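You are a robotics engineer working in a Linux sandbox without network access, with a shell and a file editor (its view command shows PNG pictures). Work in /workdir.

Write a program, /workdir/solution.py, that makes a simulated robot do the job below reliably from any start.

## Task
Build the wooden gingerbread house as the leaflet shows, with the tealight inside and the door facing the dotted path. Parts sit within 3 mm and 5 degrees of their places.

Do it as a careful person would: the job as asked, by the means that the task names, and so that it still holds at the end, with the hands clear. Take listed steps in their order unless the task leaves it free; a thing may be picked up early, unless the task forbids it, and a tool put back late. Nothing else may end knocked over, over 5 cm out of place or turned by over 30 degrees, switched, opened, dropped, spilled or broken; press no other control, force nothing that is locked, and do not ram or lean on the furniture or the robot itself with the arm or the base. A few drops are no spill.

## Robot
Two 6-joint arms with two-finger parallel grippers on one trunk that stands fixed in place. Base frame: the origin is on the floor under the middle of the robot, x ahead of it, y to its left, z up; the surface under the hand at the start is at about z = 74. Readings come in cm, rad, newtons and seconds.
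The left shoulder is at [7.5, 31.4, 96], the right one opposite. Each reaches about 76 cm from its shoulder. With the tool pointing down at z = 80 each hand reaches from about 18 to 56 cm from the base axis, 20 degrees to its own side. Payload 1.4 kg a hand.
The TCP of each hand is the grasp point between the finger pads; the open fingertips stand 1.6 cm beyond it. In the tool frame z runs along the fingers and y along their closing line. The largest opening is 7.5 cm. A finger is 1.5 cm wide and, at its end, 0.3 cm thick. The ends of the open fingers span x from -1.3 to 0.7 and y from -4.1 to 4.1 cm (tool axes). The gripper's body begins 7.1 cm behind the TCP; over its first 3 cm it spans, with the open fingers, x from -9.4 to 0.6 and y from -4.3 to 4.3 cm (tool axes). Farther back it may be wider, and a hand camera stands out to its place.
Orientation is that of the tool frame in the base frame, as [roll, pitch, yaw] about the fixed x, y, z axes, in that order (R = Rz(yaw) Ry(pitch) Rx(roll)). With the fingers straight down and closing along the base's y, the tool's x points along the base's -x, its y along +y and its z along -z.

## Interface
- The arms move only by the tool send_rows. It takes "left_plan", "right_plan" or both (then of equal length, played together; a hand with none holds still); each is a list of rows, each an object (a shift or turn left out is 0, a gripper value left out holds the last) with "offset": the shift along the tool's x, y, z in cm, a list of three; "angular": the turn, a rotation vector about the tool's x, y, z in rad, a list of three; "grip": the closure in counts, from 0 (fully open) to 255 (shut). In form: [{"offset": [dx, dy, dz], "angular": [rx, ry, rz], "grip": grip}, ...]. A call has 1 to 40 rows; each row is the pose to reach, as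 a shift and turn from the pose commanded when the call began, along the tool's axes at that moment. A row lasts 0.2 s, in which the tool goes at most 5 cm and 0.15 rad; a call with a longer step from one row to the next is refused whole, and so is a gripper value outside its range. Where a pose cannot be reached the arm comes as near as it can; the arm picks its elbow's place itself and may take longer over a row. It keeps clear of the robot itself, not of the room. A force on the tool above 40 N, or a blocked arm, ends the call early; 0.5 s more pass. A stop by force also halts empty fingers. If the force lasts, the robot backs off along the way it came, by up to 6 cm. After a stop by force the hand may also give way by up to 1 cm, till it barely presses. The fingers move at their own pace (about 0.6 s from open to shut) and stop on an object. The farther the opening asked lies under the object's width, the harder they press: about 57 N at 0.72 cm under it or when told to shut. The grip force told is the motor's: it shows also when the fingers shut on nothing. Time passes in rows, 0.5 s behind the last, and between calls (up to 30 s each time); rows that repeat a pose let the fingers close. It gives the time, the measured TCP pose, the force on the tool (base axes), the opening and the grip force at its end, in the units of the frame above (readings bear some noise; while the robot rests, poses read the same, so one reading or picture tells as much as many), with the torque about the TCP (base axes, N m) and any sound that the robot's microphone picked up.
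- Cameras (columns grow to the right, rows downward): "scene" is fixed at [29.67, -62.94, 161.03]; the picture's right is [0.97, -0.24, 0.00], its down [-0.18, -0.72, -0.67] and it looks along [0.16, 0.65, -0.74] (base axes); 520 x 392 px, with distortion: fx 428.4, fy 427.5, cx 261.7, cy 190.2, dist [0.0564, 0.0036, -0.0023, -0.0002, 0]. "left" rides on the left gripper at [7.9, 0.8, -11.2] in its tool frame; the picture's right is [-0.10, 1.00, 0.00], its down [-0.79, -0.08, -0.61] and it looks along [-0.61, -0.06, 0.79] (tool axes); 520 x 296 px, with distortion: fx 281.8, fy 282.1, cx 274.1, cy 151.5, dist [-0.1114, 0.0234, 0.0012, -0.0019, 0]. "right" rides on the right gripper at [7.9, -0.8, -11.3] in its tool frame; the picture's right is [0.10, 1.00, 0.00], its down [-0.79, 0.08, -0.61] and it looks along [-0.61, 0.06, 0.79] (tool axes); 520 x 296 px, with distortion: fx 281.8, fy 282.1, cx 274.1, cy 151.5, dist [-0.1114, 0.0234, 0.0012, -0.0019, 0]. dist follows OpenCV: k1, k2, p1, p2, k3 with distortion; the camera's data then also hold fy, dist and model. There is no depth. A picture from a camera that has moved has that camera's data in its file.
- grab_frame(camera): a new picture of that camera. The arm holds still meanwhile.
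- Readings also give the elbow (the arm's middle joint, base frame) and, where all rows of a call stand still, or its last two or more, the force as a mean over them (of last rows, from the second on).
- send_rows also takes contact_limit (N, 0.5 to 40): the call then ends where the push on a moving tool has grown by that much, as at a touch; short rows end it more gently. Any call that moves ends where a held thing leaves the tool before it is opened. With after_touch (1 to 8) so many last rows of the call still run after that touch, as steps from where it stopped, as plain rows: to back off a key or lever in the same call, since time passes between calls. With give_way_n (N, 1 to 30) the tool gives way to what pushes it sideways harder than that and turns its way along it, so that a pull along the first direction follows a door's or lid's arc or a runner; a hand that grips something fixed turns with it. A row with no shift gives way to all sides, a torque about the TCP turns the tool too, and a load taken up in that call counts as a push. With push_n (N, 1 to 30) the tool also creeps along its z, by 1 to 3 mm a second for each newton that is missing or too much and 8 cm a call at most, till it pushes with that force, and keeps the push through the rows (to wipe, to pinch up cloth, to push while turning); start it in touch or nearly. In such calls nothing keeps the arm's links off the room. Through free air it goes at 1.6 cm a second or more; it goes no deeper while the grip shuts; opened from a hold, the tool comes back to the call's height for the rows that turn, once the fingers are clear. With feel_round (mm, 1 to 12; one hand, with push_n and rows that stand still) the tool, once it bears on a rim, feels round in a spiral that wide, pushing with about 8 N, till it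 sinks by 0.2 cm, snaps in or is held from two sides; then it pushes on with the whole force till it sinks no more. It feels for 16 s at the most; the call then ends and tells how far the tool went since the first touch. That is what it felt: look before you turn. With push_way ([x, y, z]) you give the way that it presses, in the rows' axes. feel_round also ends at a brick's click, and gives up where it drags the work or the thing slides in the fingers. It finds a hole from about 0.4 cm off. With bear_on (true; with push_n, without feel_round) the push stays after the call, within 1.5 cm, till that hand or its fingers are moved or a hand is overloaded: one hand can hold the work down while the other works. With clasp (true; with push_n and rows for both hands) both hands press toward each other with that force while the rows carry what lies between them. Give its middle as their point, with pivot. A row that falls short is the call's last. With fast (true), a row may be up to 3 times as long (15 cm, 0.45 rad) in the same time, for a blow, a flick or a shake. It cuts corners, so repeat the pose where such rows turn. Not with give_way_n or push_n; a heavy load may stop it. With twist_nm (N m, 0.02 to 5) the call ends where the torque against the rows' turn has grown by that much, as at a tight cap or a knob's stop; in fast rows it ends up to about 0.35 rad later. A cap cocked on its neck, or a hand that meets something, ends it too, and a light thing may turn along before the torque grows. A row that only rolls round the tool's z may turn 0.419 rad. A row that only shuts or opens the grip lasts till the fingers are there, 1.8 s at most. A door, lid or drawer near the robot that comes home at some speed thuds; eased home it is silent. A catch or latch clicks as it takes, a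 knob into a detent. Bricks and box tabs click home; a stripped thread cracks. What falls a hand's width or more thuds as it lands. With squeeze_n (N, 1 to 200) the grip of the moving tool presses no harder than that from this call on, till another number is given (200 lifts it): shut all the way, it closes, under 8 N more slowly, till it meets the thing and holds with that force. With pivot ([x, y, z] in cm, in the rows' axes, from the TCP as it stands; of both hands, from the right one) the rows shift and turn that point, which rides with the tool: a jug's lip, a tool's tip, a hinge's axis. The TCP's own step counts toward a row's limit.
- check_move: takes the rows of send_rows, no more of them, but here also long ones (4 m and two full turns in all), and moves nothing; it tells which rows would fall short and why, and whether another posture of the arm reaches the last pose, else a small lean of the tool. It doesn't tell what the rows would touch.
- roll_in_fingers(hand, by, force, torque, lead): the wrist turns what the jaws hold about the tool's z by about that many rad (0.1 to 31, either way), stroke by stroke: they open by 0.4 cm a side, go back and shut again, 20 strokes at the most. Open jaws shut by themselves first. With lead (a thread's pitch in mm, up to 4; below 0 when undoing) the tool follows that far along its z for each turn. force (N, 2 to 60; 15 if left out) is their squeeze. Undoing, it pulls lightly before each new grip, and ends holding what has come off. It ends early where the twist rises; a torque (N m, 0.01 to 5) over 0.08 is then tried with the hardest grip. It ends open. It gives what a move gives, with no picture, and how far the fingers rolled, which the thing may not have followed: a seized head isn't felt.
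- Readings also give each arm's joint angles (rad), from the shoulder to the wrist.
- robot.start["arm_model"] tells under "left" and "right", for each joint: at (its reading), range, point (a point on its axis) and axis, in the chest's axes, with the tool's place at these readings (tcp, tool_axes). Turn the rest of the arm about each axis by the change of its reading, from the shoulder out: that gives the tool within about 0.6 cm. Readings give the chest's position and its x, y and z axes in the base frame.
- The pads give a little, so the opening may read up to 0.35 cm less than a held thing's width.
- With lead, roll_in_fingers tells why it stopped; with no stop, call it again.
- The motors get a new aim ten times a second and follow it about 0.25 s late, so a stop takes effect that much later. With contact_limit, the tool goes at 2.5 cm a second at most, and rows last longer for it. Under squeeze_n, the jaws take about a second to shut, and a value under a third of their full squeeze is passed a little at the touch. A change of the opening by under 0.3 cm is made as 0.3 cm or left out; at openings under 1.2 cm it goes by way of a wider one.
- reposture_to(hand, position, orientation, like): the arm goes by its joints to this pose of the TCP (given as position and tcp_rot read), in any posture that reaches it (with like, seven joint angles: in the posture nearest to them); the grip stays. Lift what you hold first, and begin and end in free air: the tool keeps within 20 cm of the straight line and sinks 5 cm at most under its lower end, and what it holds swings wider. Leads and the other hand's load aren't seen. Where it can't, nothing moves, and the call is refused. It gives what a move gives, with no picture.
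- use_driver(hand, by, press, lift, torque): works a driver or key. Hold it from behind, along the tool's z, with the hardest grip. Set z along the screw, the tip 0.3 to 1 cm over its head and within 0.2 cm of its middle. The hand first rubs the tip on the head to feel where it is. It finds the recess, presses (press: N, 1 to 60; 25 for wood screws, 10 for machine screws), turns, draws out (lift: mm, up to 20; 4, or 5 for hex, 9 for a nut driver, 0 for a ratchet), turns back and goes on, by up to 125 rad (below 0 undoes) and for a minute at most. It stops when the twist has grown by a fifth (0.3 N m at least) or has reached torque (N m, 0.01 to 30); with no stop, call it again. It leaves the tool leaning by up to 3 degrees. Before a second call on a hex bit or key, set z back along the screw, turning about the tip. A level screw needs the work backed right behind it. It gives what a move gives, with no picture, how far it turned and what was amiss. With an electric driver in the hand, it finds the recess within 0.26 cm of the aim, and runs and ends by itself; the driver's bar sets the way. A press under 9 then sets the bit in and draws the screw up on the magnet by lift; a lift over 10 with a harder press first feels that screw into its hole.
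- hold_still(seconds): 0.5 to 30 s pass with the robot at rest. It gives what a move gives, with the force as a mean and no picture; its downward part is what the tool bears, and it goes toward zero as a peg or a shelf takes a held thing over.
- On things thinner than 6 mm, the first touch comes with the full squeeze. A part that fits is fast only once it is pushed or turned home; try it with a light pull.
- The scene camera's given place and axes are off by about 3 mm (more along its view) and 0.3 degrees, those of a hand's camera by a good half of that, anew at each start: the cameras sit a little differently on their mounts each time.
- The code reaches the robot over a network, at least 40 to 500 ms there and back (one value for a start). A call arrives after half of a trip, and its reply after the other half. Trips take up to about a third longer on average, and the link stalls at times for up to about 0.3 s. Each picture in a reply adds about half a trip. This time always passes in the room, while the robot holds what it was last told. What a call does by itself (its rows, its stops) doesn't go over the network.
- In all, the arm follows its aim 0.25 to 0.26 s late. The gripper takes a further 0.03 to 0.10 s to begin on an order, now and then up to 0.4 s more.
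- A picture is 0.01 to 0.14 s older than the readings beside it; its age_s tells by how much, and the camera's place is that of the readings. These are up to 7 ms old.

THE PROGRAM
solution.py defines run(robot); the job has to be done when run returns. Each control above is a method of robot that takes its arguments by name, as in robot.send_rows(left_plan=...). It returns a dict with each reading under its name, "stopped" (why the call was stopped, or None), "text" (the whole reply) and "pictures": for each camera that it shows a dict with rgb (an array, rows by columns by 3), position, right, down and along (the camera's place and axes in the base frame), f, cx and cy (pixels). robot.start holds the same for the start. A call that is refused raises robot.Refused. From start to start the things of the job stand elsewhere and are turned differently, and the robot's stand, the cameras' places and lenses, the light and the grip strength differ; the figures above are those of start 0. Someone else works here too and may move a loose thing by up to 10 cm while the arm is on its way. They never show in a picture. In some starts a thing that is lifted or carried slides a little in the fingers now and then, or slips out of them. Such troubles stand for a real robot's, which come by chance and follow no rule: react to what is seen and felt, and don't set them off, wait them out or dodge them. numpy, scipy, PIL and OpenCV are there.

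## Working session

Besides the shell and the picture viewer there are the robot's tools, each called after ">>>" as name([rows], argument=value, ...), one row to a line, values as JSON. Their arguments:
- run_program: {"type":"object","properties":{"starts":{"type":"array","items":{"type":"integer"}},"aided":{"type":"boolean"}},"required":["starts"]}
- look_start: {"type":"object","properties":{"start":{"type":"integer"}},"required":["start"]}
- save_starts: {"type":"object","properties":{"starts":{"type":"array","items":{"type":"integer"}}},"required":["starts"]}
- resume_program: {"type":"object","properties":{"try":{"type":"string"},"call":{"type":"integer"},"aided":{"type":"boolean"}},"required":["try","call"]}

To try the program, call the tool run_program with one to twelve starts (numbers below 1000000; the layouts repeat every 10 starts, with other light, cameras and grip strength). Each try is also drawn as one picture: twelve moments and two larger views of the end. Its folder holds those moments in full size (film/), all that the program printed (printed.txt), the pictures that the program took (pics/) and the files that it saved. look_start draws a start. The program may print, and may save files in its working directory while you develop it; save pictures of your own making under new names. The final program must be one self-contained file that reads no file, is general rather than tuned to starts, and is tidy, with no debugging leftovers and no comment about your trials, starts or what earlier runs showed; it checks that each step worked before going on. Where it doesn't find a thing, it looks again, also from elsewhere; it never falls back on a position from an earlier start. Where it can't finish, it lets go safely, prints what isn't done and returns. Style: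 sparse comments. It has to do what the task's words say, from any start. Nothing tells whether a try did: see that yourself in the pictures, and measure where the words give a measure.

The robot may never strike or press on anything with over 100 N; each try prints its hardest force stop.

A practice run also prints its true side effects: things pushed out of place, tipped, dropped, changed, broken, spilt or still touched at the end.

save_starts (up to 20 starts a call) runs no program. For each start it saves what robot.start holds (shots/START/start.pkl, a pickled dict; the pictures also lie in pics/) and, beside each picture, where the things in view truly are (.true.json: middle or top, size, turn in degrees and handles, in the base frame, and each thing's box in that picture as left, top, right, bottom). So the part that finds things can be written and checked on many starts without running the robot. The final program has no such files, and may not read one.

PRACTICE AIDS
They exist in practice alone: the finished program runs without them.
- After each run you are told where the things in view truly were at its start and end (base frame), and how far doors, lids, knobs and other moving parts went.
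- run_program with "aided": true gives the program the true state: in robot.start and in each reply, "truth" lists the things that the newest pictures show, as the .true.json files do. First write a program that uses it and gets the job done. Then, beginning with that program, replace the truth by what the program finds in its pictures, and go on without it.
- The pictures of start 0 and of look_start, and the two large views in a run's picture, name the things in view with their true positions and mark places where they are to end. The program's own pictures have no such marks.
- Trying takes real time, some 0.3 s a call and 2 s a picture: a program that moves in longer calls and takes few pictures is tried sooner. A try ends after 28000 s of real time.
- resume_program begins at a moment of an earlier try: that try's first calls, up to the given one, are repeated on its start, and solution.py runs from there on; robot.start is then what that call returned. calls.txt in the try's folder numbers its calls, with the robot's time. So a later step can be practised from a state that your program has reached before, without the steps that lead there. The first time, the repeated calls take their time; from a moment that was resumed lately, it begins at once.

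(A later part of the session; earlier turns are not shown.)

```bash
cd /workdir && cat runs/016_start110/log.txt | tail -30; ls runs/016_start110; cat runs/016_start110/calls.txt; wc -l src/*.py dev/*.py
```

```text
    1 c2    STEP -1
    2 c3      travel left 1 to [31.49 17.91 99.53] qerr [  4  11   6 -13  -9   2]
    2 c4    !CRASH Traceback (most recent call last):
  File "solution.py", line 1832, in run
    try: experiment(PROXY)
         ~~~~~~~~~~^^^^^^^
  File "solution.py", line 1731, in run
    job.begin()
    ~~~~~~~~~^^
  File "solution.py", line 1782, in new
    r = old(self, *a, **k)
  File "solution.py", line 1448, in begin
    seen, read = np.transpose([self.sight(arm) for arm in self.arms.values()], (1, 0, 2)) @ (1, 1j, 0)
                               ~~~~~~~~~~^^^^^
  File "solution.py", line 1440, in sight
    view = self.view(arm)
  File "solution.py", line 1271, in view
    each.read(reply)
    ~~~~~~~~~^^^^^^^
  File "solution.py", line 742, in read
    q = np.array(reply[self.side + '_joint angles'])[JOINTS]
                 ~~~~~^^^^^^^^^^^^^^^^^^^^^^^^^^^^^
KeyError: 'left_joint angles'

    2 c4    END
calls.txt
film
film.png
log.txt
pics
printed.txt
snaps.pkl
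solution.py
1 1.3 s reposture_to
2 2.1 s reposture_to
3 6.9 s send_rows
4 7.2 s grab_frame
    83 src/a_geom.py
   150 src/b_render.py
   153 src/c_models.py
   230 src/d_fit.py
    77 src/e_kin.py
   246 src/f_arm.py
   153 src/g_plan.py
   110 src/h_find.py
   163 src/i_see.py
   371 src/j_job.py
    17 dev/build.py
     0 dev/e0.py
    10 dev/e1.py
    28 dev/e2.py
    14 dev/e3.py
     4 dev/er.py
    44 dev/fake.py
   109 dev/hook.py
     1 dev/truths.py
    52 dev/view.py
  2015 total
```

```bash
cd /workdir && cat src/a_geom.py src/b_render.py src/c_models.py
```

```text
import contextlib
import functools
import itertools

import cv2
import numpy as np
from scipy.sparse.csgraph import dijkstra
from scipy.spatial import ConvexHull
from scipy.spatial.transform import Rotation

# Lengths are in cm; a pose is a 4 x 4 matrix.
DEG = np.pi / 180
EX, EY, EZ = np.eye(3)
norm = np.linalg.norm


def unit(v):
    return np.asarray(v, float) / norm(v)


def skew(v):
    return np.array([[0, -v[2], v[1]], [v[2], 0, -v[0]], [-v[1], v[0], 0]])


def turn(vector):
    return cv2.Rodrigues(np.asarray(vector, float))[0]


def turn_of(R):
    return Rotation.from_matrix(R[:3, :3]).as_rotvec()


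def pose(R=np.eye(3), p=(0, 0, 0)):
    T = np.eye(4)
    T[:3, :3], T[:3, 3] = R, p
    return T


def shift(x=0, y=0, z=0):
    return pose(p=(x, y, z))


def spin(axis, degrees):
    return pose(turn(np.multiply(axis, degrees * DEG)))


def inv(T):
    return pose(T[:3, :3].T, -T[:3, :3].T @ T[:3, 3])


def apply(T, points):
    return np.asarray(points) @ T[:3, :3].T + T[:3, 3]


def gap(A, B):
    """Shift and turn, in base axes, that lead from pose B to pose A."""
    return np.r_[A[:3, 3] - B[:3, 3], turn_of(A[:3, :3] @ B[:3, :3].T)]


def offset(A, B):
    """Shift and turn of pose B from pose A, in the axes of A."""
    T = inv(A) @ B
    return np.r_[T[:3, 3], turn_of(T)]


def sizes(six):
    return np.multiply(six, [1, 1, 1, DEG, DEG, DEG])


def within(goal, T, tolerance, share=1.):
    return (abs(offset(goal, T)) < share * sizes(tolerance)).all()


def nudged(T, step):
    return pose(turn(step[3:]) @ T[:3, :3], T[:3, 3] + step[:3])


def heading(T):
    return np.arctan2(T[1, 0], T[0, 0]) / DEG


def lean(T):
    return np.arccos(np.clip(T[2, 2], -1, 1)) / DEG


# ---------------------------------------------------------------- drawing known shapes

class Block:
    """The convex hull of some points."""

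    def __init__(self, points, colour, paint=(), hole=None):
        hull = ConvexHull(np.array(points, float))
        planes = hull.equations[np.unique(hull.equations.round(4), axis=0, return_index=True)[1]]
        self.corners, self.normals, self.offsets = hull.points[hull.vertices], planes[:, :3], -planes[:, 3]
        self.colour, self.paint, self.hole = colour, paint, hole

    def cast(self, origin, R, rays):
        room = self.offsets - self.normals @ origin
        front = room < 0
        if not front.any():
            return np.zeros(0, int), np.zeros(0), np.zeros((0, 3))
        near = (self.normals @ R / room[:, None]).astype(np.float32)
        entry = near[front] @ rays
        first = entry.min(0)
        hit = np.flatnonzero(first > np.maximum((near[~front] @ rays).max(0), 1e-4))
        return hit, 1 / first[hit], self.normals[front][entry[:, hit].argmin(0)]

    def distance(self, points):
        return (points @ self.normals.T - self.offsets).max(-1)


class Turned:
    """A cone, cylinder or ball about an upright axis: radius squared = a + b z + c z z."""

    def __init__(self, z0, z1, r0, r1, colour, paint=(), hole=None, at=(0, 0), belly=None):
        heights = [z0, (z0 + z1) / 2, z1]
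        radii = np.array([r0, belly or (r0 + r1) / 2, r1])
        self.square, self.span = np.polyfit(heights, radii ** 2, 2), (z0, z1)
        self.centre, r = np.array([*at, 0.]), radii.max()
        self.corners = self.centre + list(itertools.product((-r, r), (-r, r), self.span))
        self.colour, self.paint, self.hole = colour, paint, hole

    def cast(self, origin, R, rays):
        (c, b, a), (z0, z1) = self.square, self.span
        (x, y, z), (dx, dy, dz) = origin - self.centre, R @ rays
        A = dx * dx + dy * dy - c * dz * dz
        B = x * dx + y * dy - (c * z + b / 2) * dz
        with np.errstate(all='ignore'):
            side = (-B - np.sqrt(B * B - A * (x * x + y * y - a - b * z - c * z * z))) / A
            height = z + side * dz
            side[~((height >= z0) & (height <= z1) & (side > 0))] = np.inf
            end = z1 if z > z1 else z0
            cap = (end - z) / dz
            inside = (x + cap * dx) ** 2 + (y + cap * dy) ** 2 <= a + b * end + c * end * end
            cap[~(inside & (cap > 0) & (not z0 < z < z1))] = np.inf
        hit = np.flatnonzero(np.minimum(side, cap) < np.inf)
        depth, flat = np.minimum(side, cap)[hit], (cap < side)[hit]
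        normal = np.c_[x + depth * dx[hit], y + depth * dy[hit], -b / 2 - c * (z + depth * dz[hit])]
        normal[flat] = EZ if z > z1 else -EZ
        return hit, depth, normal / (norm(normal, axis=1)[:, None] + 1e-9)

    def distance(self, points):
        x, y, z = np.moveaxis(points - self.centre, -1, 0)
        level = np.clip(z, *self.span)
        radial = np.hypot(x, y) - np.sqrt(np.maximum(np.polyval(self.square, level), 0))
        return np.maximum(radial, np.maximum(z - self.span[1], self.span[0] - z))


def box(x, y, z, colour, **more):
    return Block(list(itertools.product(x, y, z)), colour, **more)


def ball(z, r, colour, **more):
    return Turned(z - r, z + r, 0, 0, colour, belly=r, **more)


class Lens:
    FINE = 2
    known = {}

    def __init__(self, picture):
        self.size = picture['rgb'].shape[:2]
        self.K = np.array([[picture['f'], 0, picture['cx']], [0, picture['fy'], picture['cy']], [0, 0, 1]])
        self.dist = np.array(picture['dist'], float)
        # Scattered sample points keep straight edges from snapping to the pixel grid.
        grid = np.mgrid[:self.size[0] * self.FINE, :self.size[1] * self.FINE][::-1]
        spots = (grid + .5 + np.random.default_rng(0).uniform(-.5, .5, grid.shape)) / self.FINE - .5
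        self.grid = self.rays(spots.reshape(2, -1).T).T.reshape(3, *grid.shape[1:]).astype(np.float32)

    @classmethod
    def of(cls, picture):
        key = (picture['f'], picture['cx'], picture['cy'], *picture['dist'])
        if key not in cls.known:
            cls.known[key] = cls(picture)
        return cls.known[key]

    def rays(self, pixels):
        flat = cv2.undistortPoints(np.reshape(pixels, (-1, 1, 2)).astype(float), self.K, self.dist)[:, 0]
        return np.c_[flat, np.ones(len(flat))]

    def pixels(self, points):
        depth = np.maximum(points[..., 2], .05)
        x, y = np.clip(points[..., 0] / depth, -1.6, 1.6), np.clip(points[..., 1] / depth, -1.2, 1.2)
        k1, k2, p1, p2 = self.dist[:4]
        r = x * x + y * y
        gain = 1 + k1 * r + k2 * r * r
        u = x * gain + 2 * p1 * x * y + p2 * (r + 2 * x * x)
        v = y * gain + 2 * p2 * x * y + p1 * (r + 2 * y * y)
        return np.stack([self.K[0, 0] * u + self.K[0, 2], self.K[1, 1] * v + self.K[1, 2]], -1)

    def window(self, points, margin):
        """Rows and columns of the fine grid that hold these points."""
        spots = (self.pixels(points) + .5) * self.FINE
        limit = np.array(self.size[::-1]) * self.FINE
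        (x0, y0), (x1, y1) = np.clip([spots.min(0) - margin, spots.max(0) + margin], 0, limit).astype(int)
        return (y0, y1, x0, x1) if points[:, 2].max() > .5 else (0, 0, 0, 0)


def draw(lens, camera, bodies, window=None):
    """Colour, depth and body number on the lens's fine grid; bodies are (solids, pose)."""
    shape = lens.grid.shape[1:]
    colour, depth = np.empty((*shape, 3), np.float32), np.full(shape, 1e3, np.float32)
    colour[:] = CLOTH
    owner = np.full(shape, -1, np.int16)
    top, bottom, left, right = window or (0, shape[0], 0, shape[1])
    for number, (solids, T) in enumerate(bodies):
        eye = inv(T) @ camera
        origin, R = eye[:3, 3], eye[:3, :3]
        for solid in solids:
            y0, y1, x0, x1 = lens.window((solid.corners - origin) @ R, 6)
            y0, y1, x0, x1 = max(y0, top), min(y1, bottom), max(x0, left), min(x1, right)
            if y1 <= y0 or x1 <= x0:
                continue
            rays = lens.grid[:, y0:y1, x0:x1].reshape(3, -1)
            hit, far, normal = solid.cast(origin, R, rays)
            at = (y0 + hit // (x1 - x0)) * shape[1] + x0 + hit % (x1 - x0)
            seen = far < depth.ravel()[at]
            hit, far, at, shade = hit[seen], far[seen], at[seen], .76 + .24 * (normal @ T[2, :3])[seen]
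            tint = np.tile(np.float32(solid.colour), (len(hit), 1))
            if solid.paint or solid.hole:
                way = R @ rays[:, hit]
                spot = (origin[:, None] + way * far).astype(np.float32)
                for covers, dye in solid.paint:
                    tint[covers(*spot)] = dye
                if solid.hole:
                    inside, dye = solid.hole
                    back = np.where(way[2] < 0, solid.corners[:, 2].min(), solid.corners[:, 2].max())
                    mouth = inside(*spot[:2])
                    tint[mouth] = dye
                    keep = ~(mouth & inside(*(spot + way * (back - spot[2]) / way[2])[:2]))
                    far, at, shade, tint = far[keep], at[keep], shade[keep], tint[keep]
            colour.reshape(-1, 3)[at], depth.ravel()[at], owner.ravel()[at] = tint * shade[:, None], far, number
    return colour, depth, owner


# ---------------------------------------------------------------- the kit and the hand
# Each shape stands on z = 0. The house's origin lies under the ring, with y toward its back.

CLOTH, SNOW, ICING, DARK = (84, 102, 105), (190, 178, 160), (200, 190, 172), (52, 50, 48)
RED, GREEN, YELLOW, BROWN, WOOD = (130, 25, 24), (35, 68, 41), (200, 153, 48), (126, 74, 38), (155, 118, 70)
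FLOOR, HALF_WIDTH, HALF_LENGTH, APEX, SLOPE = 1.6, 4.5, 5., 10.6, 40
FIR_PEGS, LAMP_PEG = [(7.1, -9.9), (-7.1, -9.9)], (-3, -11)
SIDES = (1, -1)


def stroke(x, z, a, b, r):
    (ax, az), (dx, dz) = a, np.subtract(b, a)
    t = np.clip(((x - ax) * dx + (z - az) * dz) / (dx * dx + dz * dz), 0, 1)
    return np.hypot(x - ax - t * dx, z - az - t * dz) < r


def disc(height, r, dye):
    return lambda x, y, z: np.hypot(x, z - height) < r, dye


def bands(heights, half, dye):
    return lambda x, y, z: (abs(z[:, None] - heights) < half).any(1), dye


def windows(cx, cz, hx, hz, frame):
    def panes(x, y, z):
        u, v = abs(abs(x) - cx), abs(z - cz)
        return (np.minimum(u, v) > .075) & (u < hx - frame) & (v < hz - frame)

    return [(lambda x, y, z: (abs(abs(x) - cx) < hx) & (abs(z - cz) < hz), ICING), (panes, YELLOW)]


def beads(first, count, r, dye):
    return lambda x, y, z: np.hypot(abs(abs(x[:, None]) - first - 1.61 * np.arange(count)).min(1), z - .745) < r, dye


def plate(outline, **more):
    return Block([(x, y, z) for x, z in outline for y in (-.3, .3)], BROWN, **more)


def post(sx, sy):
    def stripes(x, y, z):
        end, side = sy * y > 5.93, sx * x > 5.42
        u = np.where(end, -sy * (x - sx * 4.765), sx * (y - sy * 5.265))
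        return (end | side) & (abs(u) < .6) & (abs(z - 4.365) < 2.715) & ((z - .626 * u - .34) % 1.104 < .52)

    def upright(x, y, **more):
        return box(np.multiply(x, sx), np.multiply(y, sy), (FLOOR, 7.6), SNOW, **more)

    return [upright((4.1, 5.43), (4.6, 5.94), paint=[(stripes, RED)]), upright((3.6, 4.1), (5.4, 5.93)),
            upright((4.9, 5.42), (4.1, 4.6)), upright((3.6, 4.1), (4.1, 4.6))]


def base_shape():
    def dots(cx, cy):
        return lambda x, y, z: np.hypot(x - cx, abs(y - cy) - 1.6) < .63

    slab = [(sx * (7.5 + r * np.cos(a)), sy * (7.75 + r * np.sin(a)) - 2.75, z)
            for sx in SIDES for sy in SIDES for a in np.linspace(0, np.pi / 2, 5)
            for r, z in ((2.28, 0), (2.52, .25), (2.52, FLOOR - .16), (2.36, FLOOR))]
    return [Block(slab, SNOW, [(dots(.4, -8.4), RED), (dots(-.4, -10), GREEN)]),
            Turned(FLOOR, 2.15, 2.34, 2.34, RED, hole=(lambda x, y: np.hypot(x, y) < 2, (92, 18, 17))),
            *(Turned(FLOOR, 2.85, .39, .39, (175, 135, 80), at=at) for at in (*FIR_PEGS, LAMP_PEG)),
            *(solid for sx in SIDES for sy in SIDES for solid in post(sx, sy))]


def gable_shape(paint):
    def tab(half, length):
        return [(side * u, 0, v) for side in SIDES
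                for u, v in ((half, -.2), (half, length - .3), (.58 * half, length))]

    icing = (lambda x, y, z: stroke(abs(x), z, (0, 9.68), (3.22, 7), .14), ICING)
    tabs = [apply(shift(z=APEX), tab(.29, 1.7))]
    tabs += [apply(shift(z=APEX) @ spin(EY, side * SLOPE) @ shift(side * 2.88), tab(.475, 1.1)) for side in SIDES]
    return [plate([(-4.05, 0), (4.05, 0), (4.05, 7.2), (0, APEX), (-4.05, 7.2)], paint=[icing] + paint),
            *(plate(points[:, ::2]) for points in tabs)]


def snowflake(x, y, z):
    spot = z - 7 + 1j * x
    spot = abs(spot) * np.exp(1j * abs((np.angle(spot) + np.pi / 6) % (np.pi / 3) - np.pi / 6))
    return stroke(spot.real, spot.imag, (0, 0), (.97, 0), .07) | stroke(spot.real, spot.imag, (.55, 0), (.8, .25), .07)


def arch(r, dye):
    return lambda x, y, z: (np.hypot(x, np.maximum(z - 3.35, 0)) < r) & (z > .3), dye


def scallops(x, y, z):
    u = np.where(x > 1.4, x - 1.71, x + .1)
    return (z > .59) & ((u > -.05) & (abs(np.hypot(u, y % 1.725 - .8625) - .8625) < .1) | (x > 3.33))


DOOR = [disc(7, .82, ICING), disc(7, .56, YELLOW), arch(1.45, ICING), arch(1.15, RED),
        disc(3.27, .74, (60, 60, 35)), disc(3.27, .35, RED)]
KNOB, FLAME = (50, 110, 55), (205, 140, 50)
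SHAPES = {
    'base': base_shape(),
    'holder': [box((-11.2, 11.2), (-4.2, 4.2), (0, .8), (70, 50, 25)),
               *(box((-11.2, 11.2), y, (0, 2.2), WOOD) for y in ((-4.22, -2.85), (-1.97, 1.97), (2.85, 4.22)))],
    'tealight': [Turned(0, 1.7, 1.87, 1.88, (180, 160, 118)), Turned(1.7, 2.22, .31, .4, FLAME),
                 Turned(2.22, 3.6, .4, .03, FLAME, belly=.25)],
    'side wall': [plate([(side * x, z) for side in SIDES for x, z in ((4.35, 0), (4.54, .25), (4.54, 6.2))],
                        paint=windows(1.77, 3.26, 1.11, 1.39, .26) + [beads(0, 3, .27, ICING), beads(.8, 2, .2, RED)])],
    'window gable': gable_shape(windows(0, 3.37, 1.71, 1.52, .24) + [(snowflake, ICING)]),
    'door gable': gable_shape(DOOR) + [box((-1.57, 1.57), (-.6, .6), (5.05, 5.33), ICING)],
    'roof panel': [box((-4.1, 4.1), (-6.9, 6.9), (0, .6), BROWN, paint=[(scallops, ICING)],
                       hole=(lambda x, y: (abs(x + 1.7) < .565) & (abs(abs(y) - 5) < .35), (40, 26, 18))),
                   Turned(.6, 1.6, .94, .91, KNOB), Turned(1.6, 2.4, .91, 0, KNOB, belly=.78)],
    'ridge bar': [box((-1.2, 1.2), (-6.6, 6.6), (0, 1.05), SNOW,
                      hole=(lambda x, y: np.hypot(x, abs(y) - 5) < .45, (90, 78, 55))),
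                  Turned(1.05, 2.35, .48, .48, SNOW), Turned(2.35, 2.5, .48, .36, SNOW),
                  *(Turned(1.05, 1.33, .36, 0, RED, at=(0, y), belly=.29) for y in (-3.4, -2.1, 2.1, 3.4))],
    'chimney': [Turned(0, 2.58, 1.09, 1.09, RED, paint=[bands((.63, 1.33, 2.03), .1, (185, 150, 135))]),
                Turned(2.58, 2.95, 1.27, 1.29, SNOW), Turned(2.95, 3.3, 1.29, .48, SNOW, belly=1.04)],
    'fir': [Turned(0, 1.73, 1.12, 1.05, (50, 32, 20)), Turned(1.73, 3.21, 1.6, .77, GREEN),
            Turned(3.21, 4.65, 1.3, .52, GREEN), Turned(4.65, 6.2, .9, .03, GREEN)],
    'lamp post': [Turned(0, 1.6, 1.07, 1.07, (105, 20, 24)), Turned(1.6, 2.05, 1.11, .61, SNOW),
                  Turned(2.05, 5, .61, .61, SNOW, paint=[bands((2.5, 3.3, 4.1), .135, RED)]),
                  ball(5.33, .87, YELLOW)],
}


def finger_shape(side):
    sections = [(1.6, -.65, .55, 0, .29, .29), (-1.03, -2.87, .53, .06, .77, .6), (-4.6, -6.15, .56, .55, 2.23, 1.5)]
    rings = [[(back, side * inner, z), (front, side * inner, z), (front, side * outer, z), (back, side * heel, z)]
             for z, back, front, inner, outer, heel in sections]
    return [Block(rings[0] + rings[1], DARK), Block(rings[1] + rings[2], DARK)]


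FINGERS = [finger_shape(side) for side in SIDES]
WRIST = [box((-9.4, .7), (-4.3, 4.3), (-10, -7.1), DARK), Turned(-20, -10, 2.9, 2.9, DARK, at=(-4.4, 0)),
         box((-2, 10), (-2.3, 2.3), (-14, -9.8), DARK)]
KNUCKLES = [[box((-9.4, .6), (0, side * 2.3), (-7.1, -4.6), DARK)] for side in SIDES]
SHELF = Block(list(itertools.product((-15, 16.5), (-43, 43), (84, 91.5))), DARK)


def hand_balls(width, lens):
    """Centres and radii of balls that fill the hand, in the tool's axes."""
    balls = [(x, y, -8.5, 1.6) for x in np.linspace(-8, -.8, 4) for y in np.linspace(-2.9, 2.9, 4)]
    balls += [(-4.4, 0, -12, 3.1), (-4.4, 0, -16.6, 3.6), (1.5, 0, -12.5, 1.2), (4.5, 0, -12.5, 1.2)]
    balls += [(*apply(lens, (0, 0, -1.2)), 1.9)]
    for side in SIDES:
        balls += [(x, side * (width / 2 + 1.15), -5.8, 1.3) for x in np.linspace(-8.2, -.6, 5)]
        for z in (1.44, 1.05, .55, -.1, -.8, -1.6, -2.4, -3.2, -4):
            back, inner, outer = (np.interp(z, (-4.6, -1.03, 1.6), column)
                                  for column in ((-6.15, -2.87, -.65), (.55, .06, 0), (2.23, .77, .29)))
            r = (outer - inner) / 2
            count = int((.55 - back - 2 * r) / max(1.8 * r, .5)) + 2
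            balls += [(x, side * (width / 2 + inner + r), z, r) for x in np.linspace(back + r, .55 - r, count)]
    return np.array(balls)
```

```bash
cd /workdir && cat src/d_fit.py src/e_kin.py
```

```text
# ---------------------------------------------------------------- fitting shapes to pictures

OPPONENT = np.float32([[.5, 1.1, .6], [.5, -1.1, .6], [.5, 0, -1.2]]) / np.float32(SNOW)[:, None]
PROFILE = np.arange(-3, 3.1, .5)


class Frame:
    """A pose that may be known only roughly."""

    def __init__(self, T, spread=None):
        self.T = T
        self.loosen(spread)

    def loosen(self, spread, prior=None):
        """Spread is in the frame's own axes: six sizes in cm and degrees, a covariance, or none."""
        if np.ndim(spread) == 1:
            spread = np.diag(sizes(spread) ** 2)
        self.prior = self.T if prior is None else prior
        self.cover, self.stiff = spread, None if spread is None else np.linalg.inv(spread)

    def step(self, by):
        self.T = self.T @ nudged(np.eye(4), by)

    def moved(self):
        return offset(self.prior, self.T)


def placed(chain):
    T = np.eye(4)
    for frame in chain:
        T = T @ frame.T
    return T


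class Body:
    """Solids at the end of a chain of frames; one that isn't tracked only hides others."""

    def __init__(self, solids, *chain, tracked=True, margin=0):
        self.solids, self.chain, self.tracked, self.margin = solids, chain, tracked, margin
        self.edges = self.matched = 0

    @property
    def T(self):
        return placed(self.chain)

    @property
    def share(self):
        return self.matched / max(self.edges, 1)

    def corners(self):
        return apply(self.T, np.vstack([solid.corners for solid in self.solids]))


class View:
    def __init__(self, picture, *chain):
        self.picture, self.lens, self.chain = picture, Lens.of(picture), chain
        self.rgb = picture['rgb'].astype(np.float32)
        self.tones = self.rgb @ OPPONENT

    @property
    def T(self):
        return placed(self.chain)

    def pixels(self, points):
        return self.lens.pixels(apply(inv(self.T), points))


def sampled(image, spots):
    spots = spots.astype(np.float32)
    return cv2.remap(image, spots[..., 0], spots[..., 1], cv2.INTER_LINEAR, borderMode=cv2.BORDER_REPLICATE)


class Edges:
    """The colour edges that the tracked bodies should show in a view, each with its profile."""

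    def __init__(self, view, bodies, most=350):
        self.view, self.bodies, fine, camera = view, bodies, Lens.FINE, view.T
        corners = np.vstack([body.corners() for body in bodies if body.tracked])
        window = y0, y1, x0, x1 = view.lens.window(apply(inv(camera), corners), 16)
        self.owner = np.zeros(0, int)
        if min(y1 - y0, x1 - x0) < 24:
            return
        drawn = draw(view.lens, camera, [(body.solids, body.T) for body in bodies], window)
        colour, depth, owner = (layer[y0:y1, x0:x1] for layer in drawn)
        tones = cv2.transform(colour, OPPONENT.T)
        soft = cv2.GaussianBlur(tones, (0, 0), .9 * fine)

        size = np.ones((1, 3), np.float32)
        steps = [cv2.transform(cv2.absdiff(tones[:-1, :-1], other), size) > .42
                 for other in (tones[1:, :-1], tones[:-1, 1:])]
        row, col = np.nonzero((steps[0] | steps[1])[7:-7, 7:-7])
        row, col = row + 7, col + 7
        down = steps[0][row, col]
        nearer = depth[row + down, col + ~down] < depth[row, col]
        front = row + (down & nearer), col + (~down & nearer)
        tracked = np.array([body.tracked for body in bodies] + [False])
        cells = (row // 4 * 1000 + col // 4) * len(tracked) + owner[front]
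        keep = np.random.default_rng(0).permutation(np.unique(cells, return_index=True)[1])
        keep = keep[tracked[owner[front][keep]]]
        keep = np.concatenate([keep[owner[front][keep] == n][:most] for n in range(len(bodies))])
        if not len(keep):
            return
        spot = np.c_[col + ~down / 2, row + down / 2][keep]
        far, owner = depth[front][keep], owner[front][keep]

        around = spot[:, None] + np.array(list(itertools.product((-2, 0, 2), repeat=2)))
        gx, gy = (sampled(soft, around + e) - sampled(soft, around - e) for e in np.eye(2))
        a, b = (gx * gx - gy * gy).sum((1, 2)), 2 * (gx * gy).sum((1, 2))
        angle = np.arctan2(b, a) / 2
        normal = np.c_[np.cos(angle), np.sin(angle)]
        profile = sampled(soft, spot[:, None] + fine * PROFILE[:, None] * normal[:, None])
        profile -= profile.mean(1, keepdims=True)
        strength = norm(profile, axis=(1, 2))
        good = (np.hypot(a, b) > .7 * (gx * gx + gy * gy).sum((1, 2))) & (strength > .3)
        if not good.any():
            return
        self.owner, self.normal, self.strength = owner[good], normal[good], strength[good]
        self.profile = profile[good] / self.strength[:, None, None]
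        self.spot = (spot[good] + (x0, y0) + .5) / fine - .5
        self.local = apply(camera, view.lens.rays(self.spot) * far[good, None])
        for n in np.unique(self.owner):
            self.local[self.owner == n] = apply(inv(bodies[n].T), self.local[self.owner == n])

    def points(self):
        poses = np.array([body.T for body in self.bodies])[self.owner]
        return np.einsum('nij,nj->ni', poses[:, :3, :3], self.local) + poses[:, :3, 3]

    def match(self, reach):
        """Looks along each edge's normal, up to reach pixels, for its profile."""
        here = self.view.pixels(self.points())
        moves = np.arange(-reach, reach + .1, .5)
        line = np.arange(PROFILE[0] - reach, PROFILE[-1] + reach + .1, .5)
        strip = sampled(self.view.tones, here[:, None] + line[:, None] * self.normal[:, None])
        pieces = np.lib.stride_tricks.sliding_window_view(strip, len(PROFILE), axis=1)
        overlap = np.einsum('nmcp,npc->nm', pieces, self.profile)
        power = np.einsum('nmcp,nmcp->nm', pieces, pieces) - (pieces.sum(3) ** 2).sum(2) / len(PROFILE)
        alike = overlap / np.sqrt(np.maximum(power, 0) + (.15 * self.strength[:, None]) ** 2)
        score = alike * np.clip(overlap / self.strength[:, None] / .5, 0, 1) - .15 * (moves / reach) ** 2
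        index, best = np.arange(len(here)), np.clip(score.argmax(1), 1, len(moves) - 2)
        before, peak, after = (alike[index, best + k] for k in (-1, 0, 1))
        move = moves[best] + .25 * np.clip((after - before) / np.maximum(2 * peak - before - after, 1e-4), -2, 2)
        self.goal = here + move[:, None] * self.normal
        inside = ((self.goal > 2) & (self.goal < np.array(self.view.lens.size[::-1]) - 3)).all(1)
        self.weight = np.clip((score[index, best] - .55) / .3, 0, 1) * np.minimum(self.strength, 1.2) * inside

    def misses(self):
        return ((self.view.pixels(self.points()) - self.goal) * self.normal).sum(1)

    def slopes(self, frames, way=None):
        """How each edge moves in the picture as each frame shifts and turns in its own axes."""
        points, way = self.points(), self.normal if way is None else way
        here = self.view.pixels(points)
        pull = np.stack([((self.view.pixels(points + .01 * e) - here) * way).sum(1) / .01 for e in np.eye(3)], 1)
        J = np.zeros((len(points), len(frames), 6))
        chains = [(self.view.chain, -1, slice(None))]
        chains += [(self.bodies[n].chain, 1, self.owner == n) for n in np.unique(self.owner)]
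        for chain, sign, mine in chains:
            for k, frame in enumerate(chain):
                if frame in frames:
                    T = placed(chain[:k + 1])
                    both = np.c_[pull[mine] @ T[:3, :3], np.cross(points[mine] - T[:3, 3], pull[mine]) @ T[:3, :3]]
                    J[mine, frames.index(frame)] += sign * both
        return J.reshape(len(points), -1)

    def likeness(self, frame, steps, width):
        """Counts, for each of many steps of a frame, the edges that would meet their like in the picture."""
        motion = np.stack([self.slopes([frame], way) for way in np.eye(2)], 1)
        some = np.random.default_rng(0).permutation(np.flatnonzero(motion.any((1, 2))))[:200]
        if not len(some):
            return 0
        spots = self.spot[some] + (steps @ motion[some].reshape(-1, 6).T).reshape(len(steps), -1, 2)
        tones, across = cv2.GaussianBlur(self.view.tones, (0, 0), width / 2), width * self.normal[some]
        seen = sampled(tones, spots + across) - sampled(tones, spots - across)
        wanted = self.profile[some, -3] - self.profile[some, 2]
        wanted /= norm(wanted, axis=1)[:, None] + .1
        return (np.clip((seen * wanted).sum(2) / np.sqrt((seen * seen).sum(2) + .03), 0, 1) ** 2).sum(1)


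def edge_sets(views, bodies):
    sets = [Edges(view, bodies) for view in views if any(body.tracked for body in bodies)]
    return [edges for edges in sets if len(edges.owner)]


def hunt(views, bodies, frame, count=2500):
    """Tries many poses of a frame that is too loose for a fit, and keeps the likeliest."""
    sets, rng, steps = edge_sets(views, bodies), np.random.default_rng(0), np.zeros((1, 6))
    scatter = np.linalg.cholesky(np.linalg.inv(frame.stiff)).T
    for size, width in ((1.3, 3.5), (.45, 2.5), (.2, 2), (.08, 1.5)):
        tries = steps[rng.integers(len(steps), size=count)] + size * rng.normal(size=(count, 6)) @ scatter
        steps = np.vstack([steps, tries])
        score = sum(edges.likeness(frame, steps, width) for edges in sets) - .3 * (steps @ frame.stiff * steps).sum(1)
        steps = steps[np.argsort(-score)[:30]]
    frame.step(steps[0])


def fit(views, bodies, rounds=((8, 5), (4, 2.5), (2,))):
    """Moves the loose frames till the bodies' edges lie on those of the pictures."""
    frames = list(dict.fromkeys(f for item in views + bodies for f in item.chain if f.stiff is not None))
    sets = []
    for reaches in rounds:
        sets = edge_sets(views, bodies)
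        for reach in reaches:
            for edges in sets:
                edges.match(reach)
            for scale in (.5 * reach, .25 * reach, .2 * reach):
                settle(frames, sets, scale)
    for n, body in enumerate(bodies):
        body.edges = sum((edges.owner == n).sum() for edges in sets)
        body.matched = sum(((edges.owner == n) & (edges.weight > .1) & (abs(edges.misses()) < 1)).sum()
                           for edges in sets)
    return sets


def settle(frames, sets, scale):
    H, g = np.zeros((6 * len(frames),) * 2), np.zeros(6 * len(frames))
    for k, frame in enumerate(frames):
        mine = slice(6 * k, 6 * k + 6)
        H[mine, mine], g[mine] = frame.stiff, frame.stiff @ frame.moved()
    for edges in sets:
        miss, J = edges.misses(), edges.slopes(frames)
        # Neighbouring edge points err together, so each counts for little.
        weight = edges.weight / (1 + (miss / scale) ** 2) / (1 + scale) ** 2
        H += J.T @ (J * weight[:, None])
        g += J.T @ (miss * weight)
    cover = np.linalg.inv(H)
    for k, (frame, step) in enumerate(zip(frames, (-cover @ g).reshape(-1, 6))):
        frame.step(step)
        frame.cover = cover[6 * k:6 * k + 6, 6 * k:6 * k + 6]


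# ---------------------------------------------------------------- the arms' geometry

JOINTS = [0, 1, 3, 4, 5, 6]
SQUARE = np.array([0, 0, 1, 1, 1, 0]) * np.pi / 2
DOWN = np.diag([-1., 1, -1])


def about(axis, angle):
    K, angle = skew(axis), np.asarray(angle)[..., None, None]
    return np.eye(3) + np.sin(angle) * K + (1 - np.cos(angle)) * (K @ K)


def aimed(yaw=0, pitch=0, roll=0, twist=0):
    """A hand that points down, then leans ahead by pitch and to its left by roll."""
    return spin(EZ, yaw) @ spin(EY, -pitch) @ spin(EX, roll) @ spin(EZ, twist) @ pose(DOWN)


class Linkage:
    """Both ways between joint angles and tool poses, for whole arrays of them."""

    def __init__(self, start, side):
        model = start['arm_model'][side]
        T = pose(np.transpose(start['chest axes']), start['chest position'])
        points, axes = [], []
        for k, angle in zip(JOINTS, SQUARE):
            point, axis = np.array(model['point'][k]), unit(model['axis'][k])
            points.append(apply(T, point))
            axes.append(T[:3, :3] @ axis)
            R = turn(axis * (angle - model['at'][k]))
            T = T @ pose(R, point - R @ point)
        flat = np.array([1, 0, 1])
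        self.range = np.array(model['range'])[JOINTS]
        self.sign = np.sign([axes[0][2], axes[4][0], axes[5][2]])
        self.foot = points[0]
        wrist = np.array([points[5][0], points[3][1], points[4][2]])
        self.links = np.diff([*points[:4], wrist], axis=0) * flat
        self.hand = DOWN @ (apply(T, model['tcp']) - wrist) * flat

    def frames(self, q):
        """The places of foot, shoulder, elbow, wrist and hand joint, and the links' turns."""
        q = np.moveaxis(np.asarray(q) - SQUARE, -1, 0)
        swing = about(EZ, self.sign[0] * q[0])
        turns = [swing] + [swing @ about(EY, angle) for angle in np.cumsum(q[1:4], axis=0)]
        steps = [R @ link for R, link in zip(turns, self.links)]
        places = self.foot + np.cumsum([0 * steps[0]] + steps, axis=0)
        turns.append(turns[-1] @ about(EX, self.sign[1] * q[4]))
        turns.append(turns[-1] @ about(EZ, self.sign[2] * q[5]) @ DOWN)
        return places, turns

    def tool(self, q):
        places, turns = self.frames(q)
        T = np.zeros(turns[-1].shape[:-2] + (4, 4))
        T[..., :3, :3], T[..., :3, 3], T[..., 3, 3] = turns[-1], places[-1] + turns[-1] @ self.hand, 1
        return T

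    def joints(self, T):
        """Elbow up; not a number where the pose is too far."""
        R = T[..., :3, :3]
        wrist = T[..., :3, 3] - R @ self.hand - self.foot
        swing = np.arctan2(wrist[..., 1], wrist[..., 0])
        M = about(EZ, -swing) @ R @ DOWN
        pitch = np.arctan2(M[..., 0, 2], M[..., 2, 2])
        roll, twist = -np.arcsin(np.clip(M[..., 1, 2], -1, 1)), np.arctan2(M[..., 1, 0], M[..., 1, 1])
        first, upper, fore, last = self.links[:, 2] + 1j * self.links[:, 0]
        span = wrist[..., 2] + 1j * np.hypot(wrist[..., 0], wrist[..., 1]) - first - last * np.exp(1j * pitch)
        with np.errstate(invalid='ignore'):
            bend = np.arccos((abs(span) ** 2 - abs(upper) ** 2 - abs(fore) ** 2) / (2 * abs(upper * fore)))
            elbow = bend - np.angle(fore / upper)
            shoulder = np.angle(span / (upper + fore * np.exp(1j * elbow)))
        q = [self.sign[0] * swing, shoulder, elbow, pitch - shoulder - elbow, self.sign[1] * roll, self.sign[2] * twist]
        return np.stack(q, -1) + SQUARE

    def slopes(self, q):
        T = self.tool(q)
        return np.transpose([gap(moved, T) / 1e-4 for moved in self.tool(q + 1e-4 * np.eye(6))])
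```

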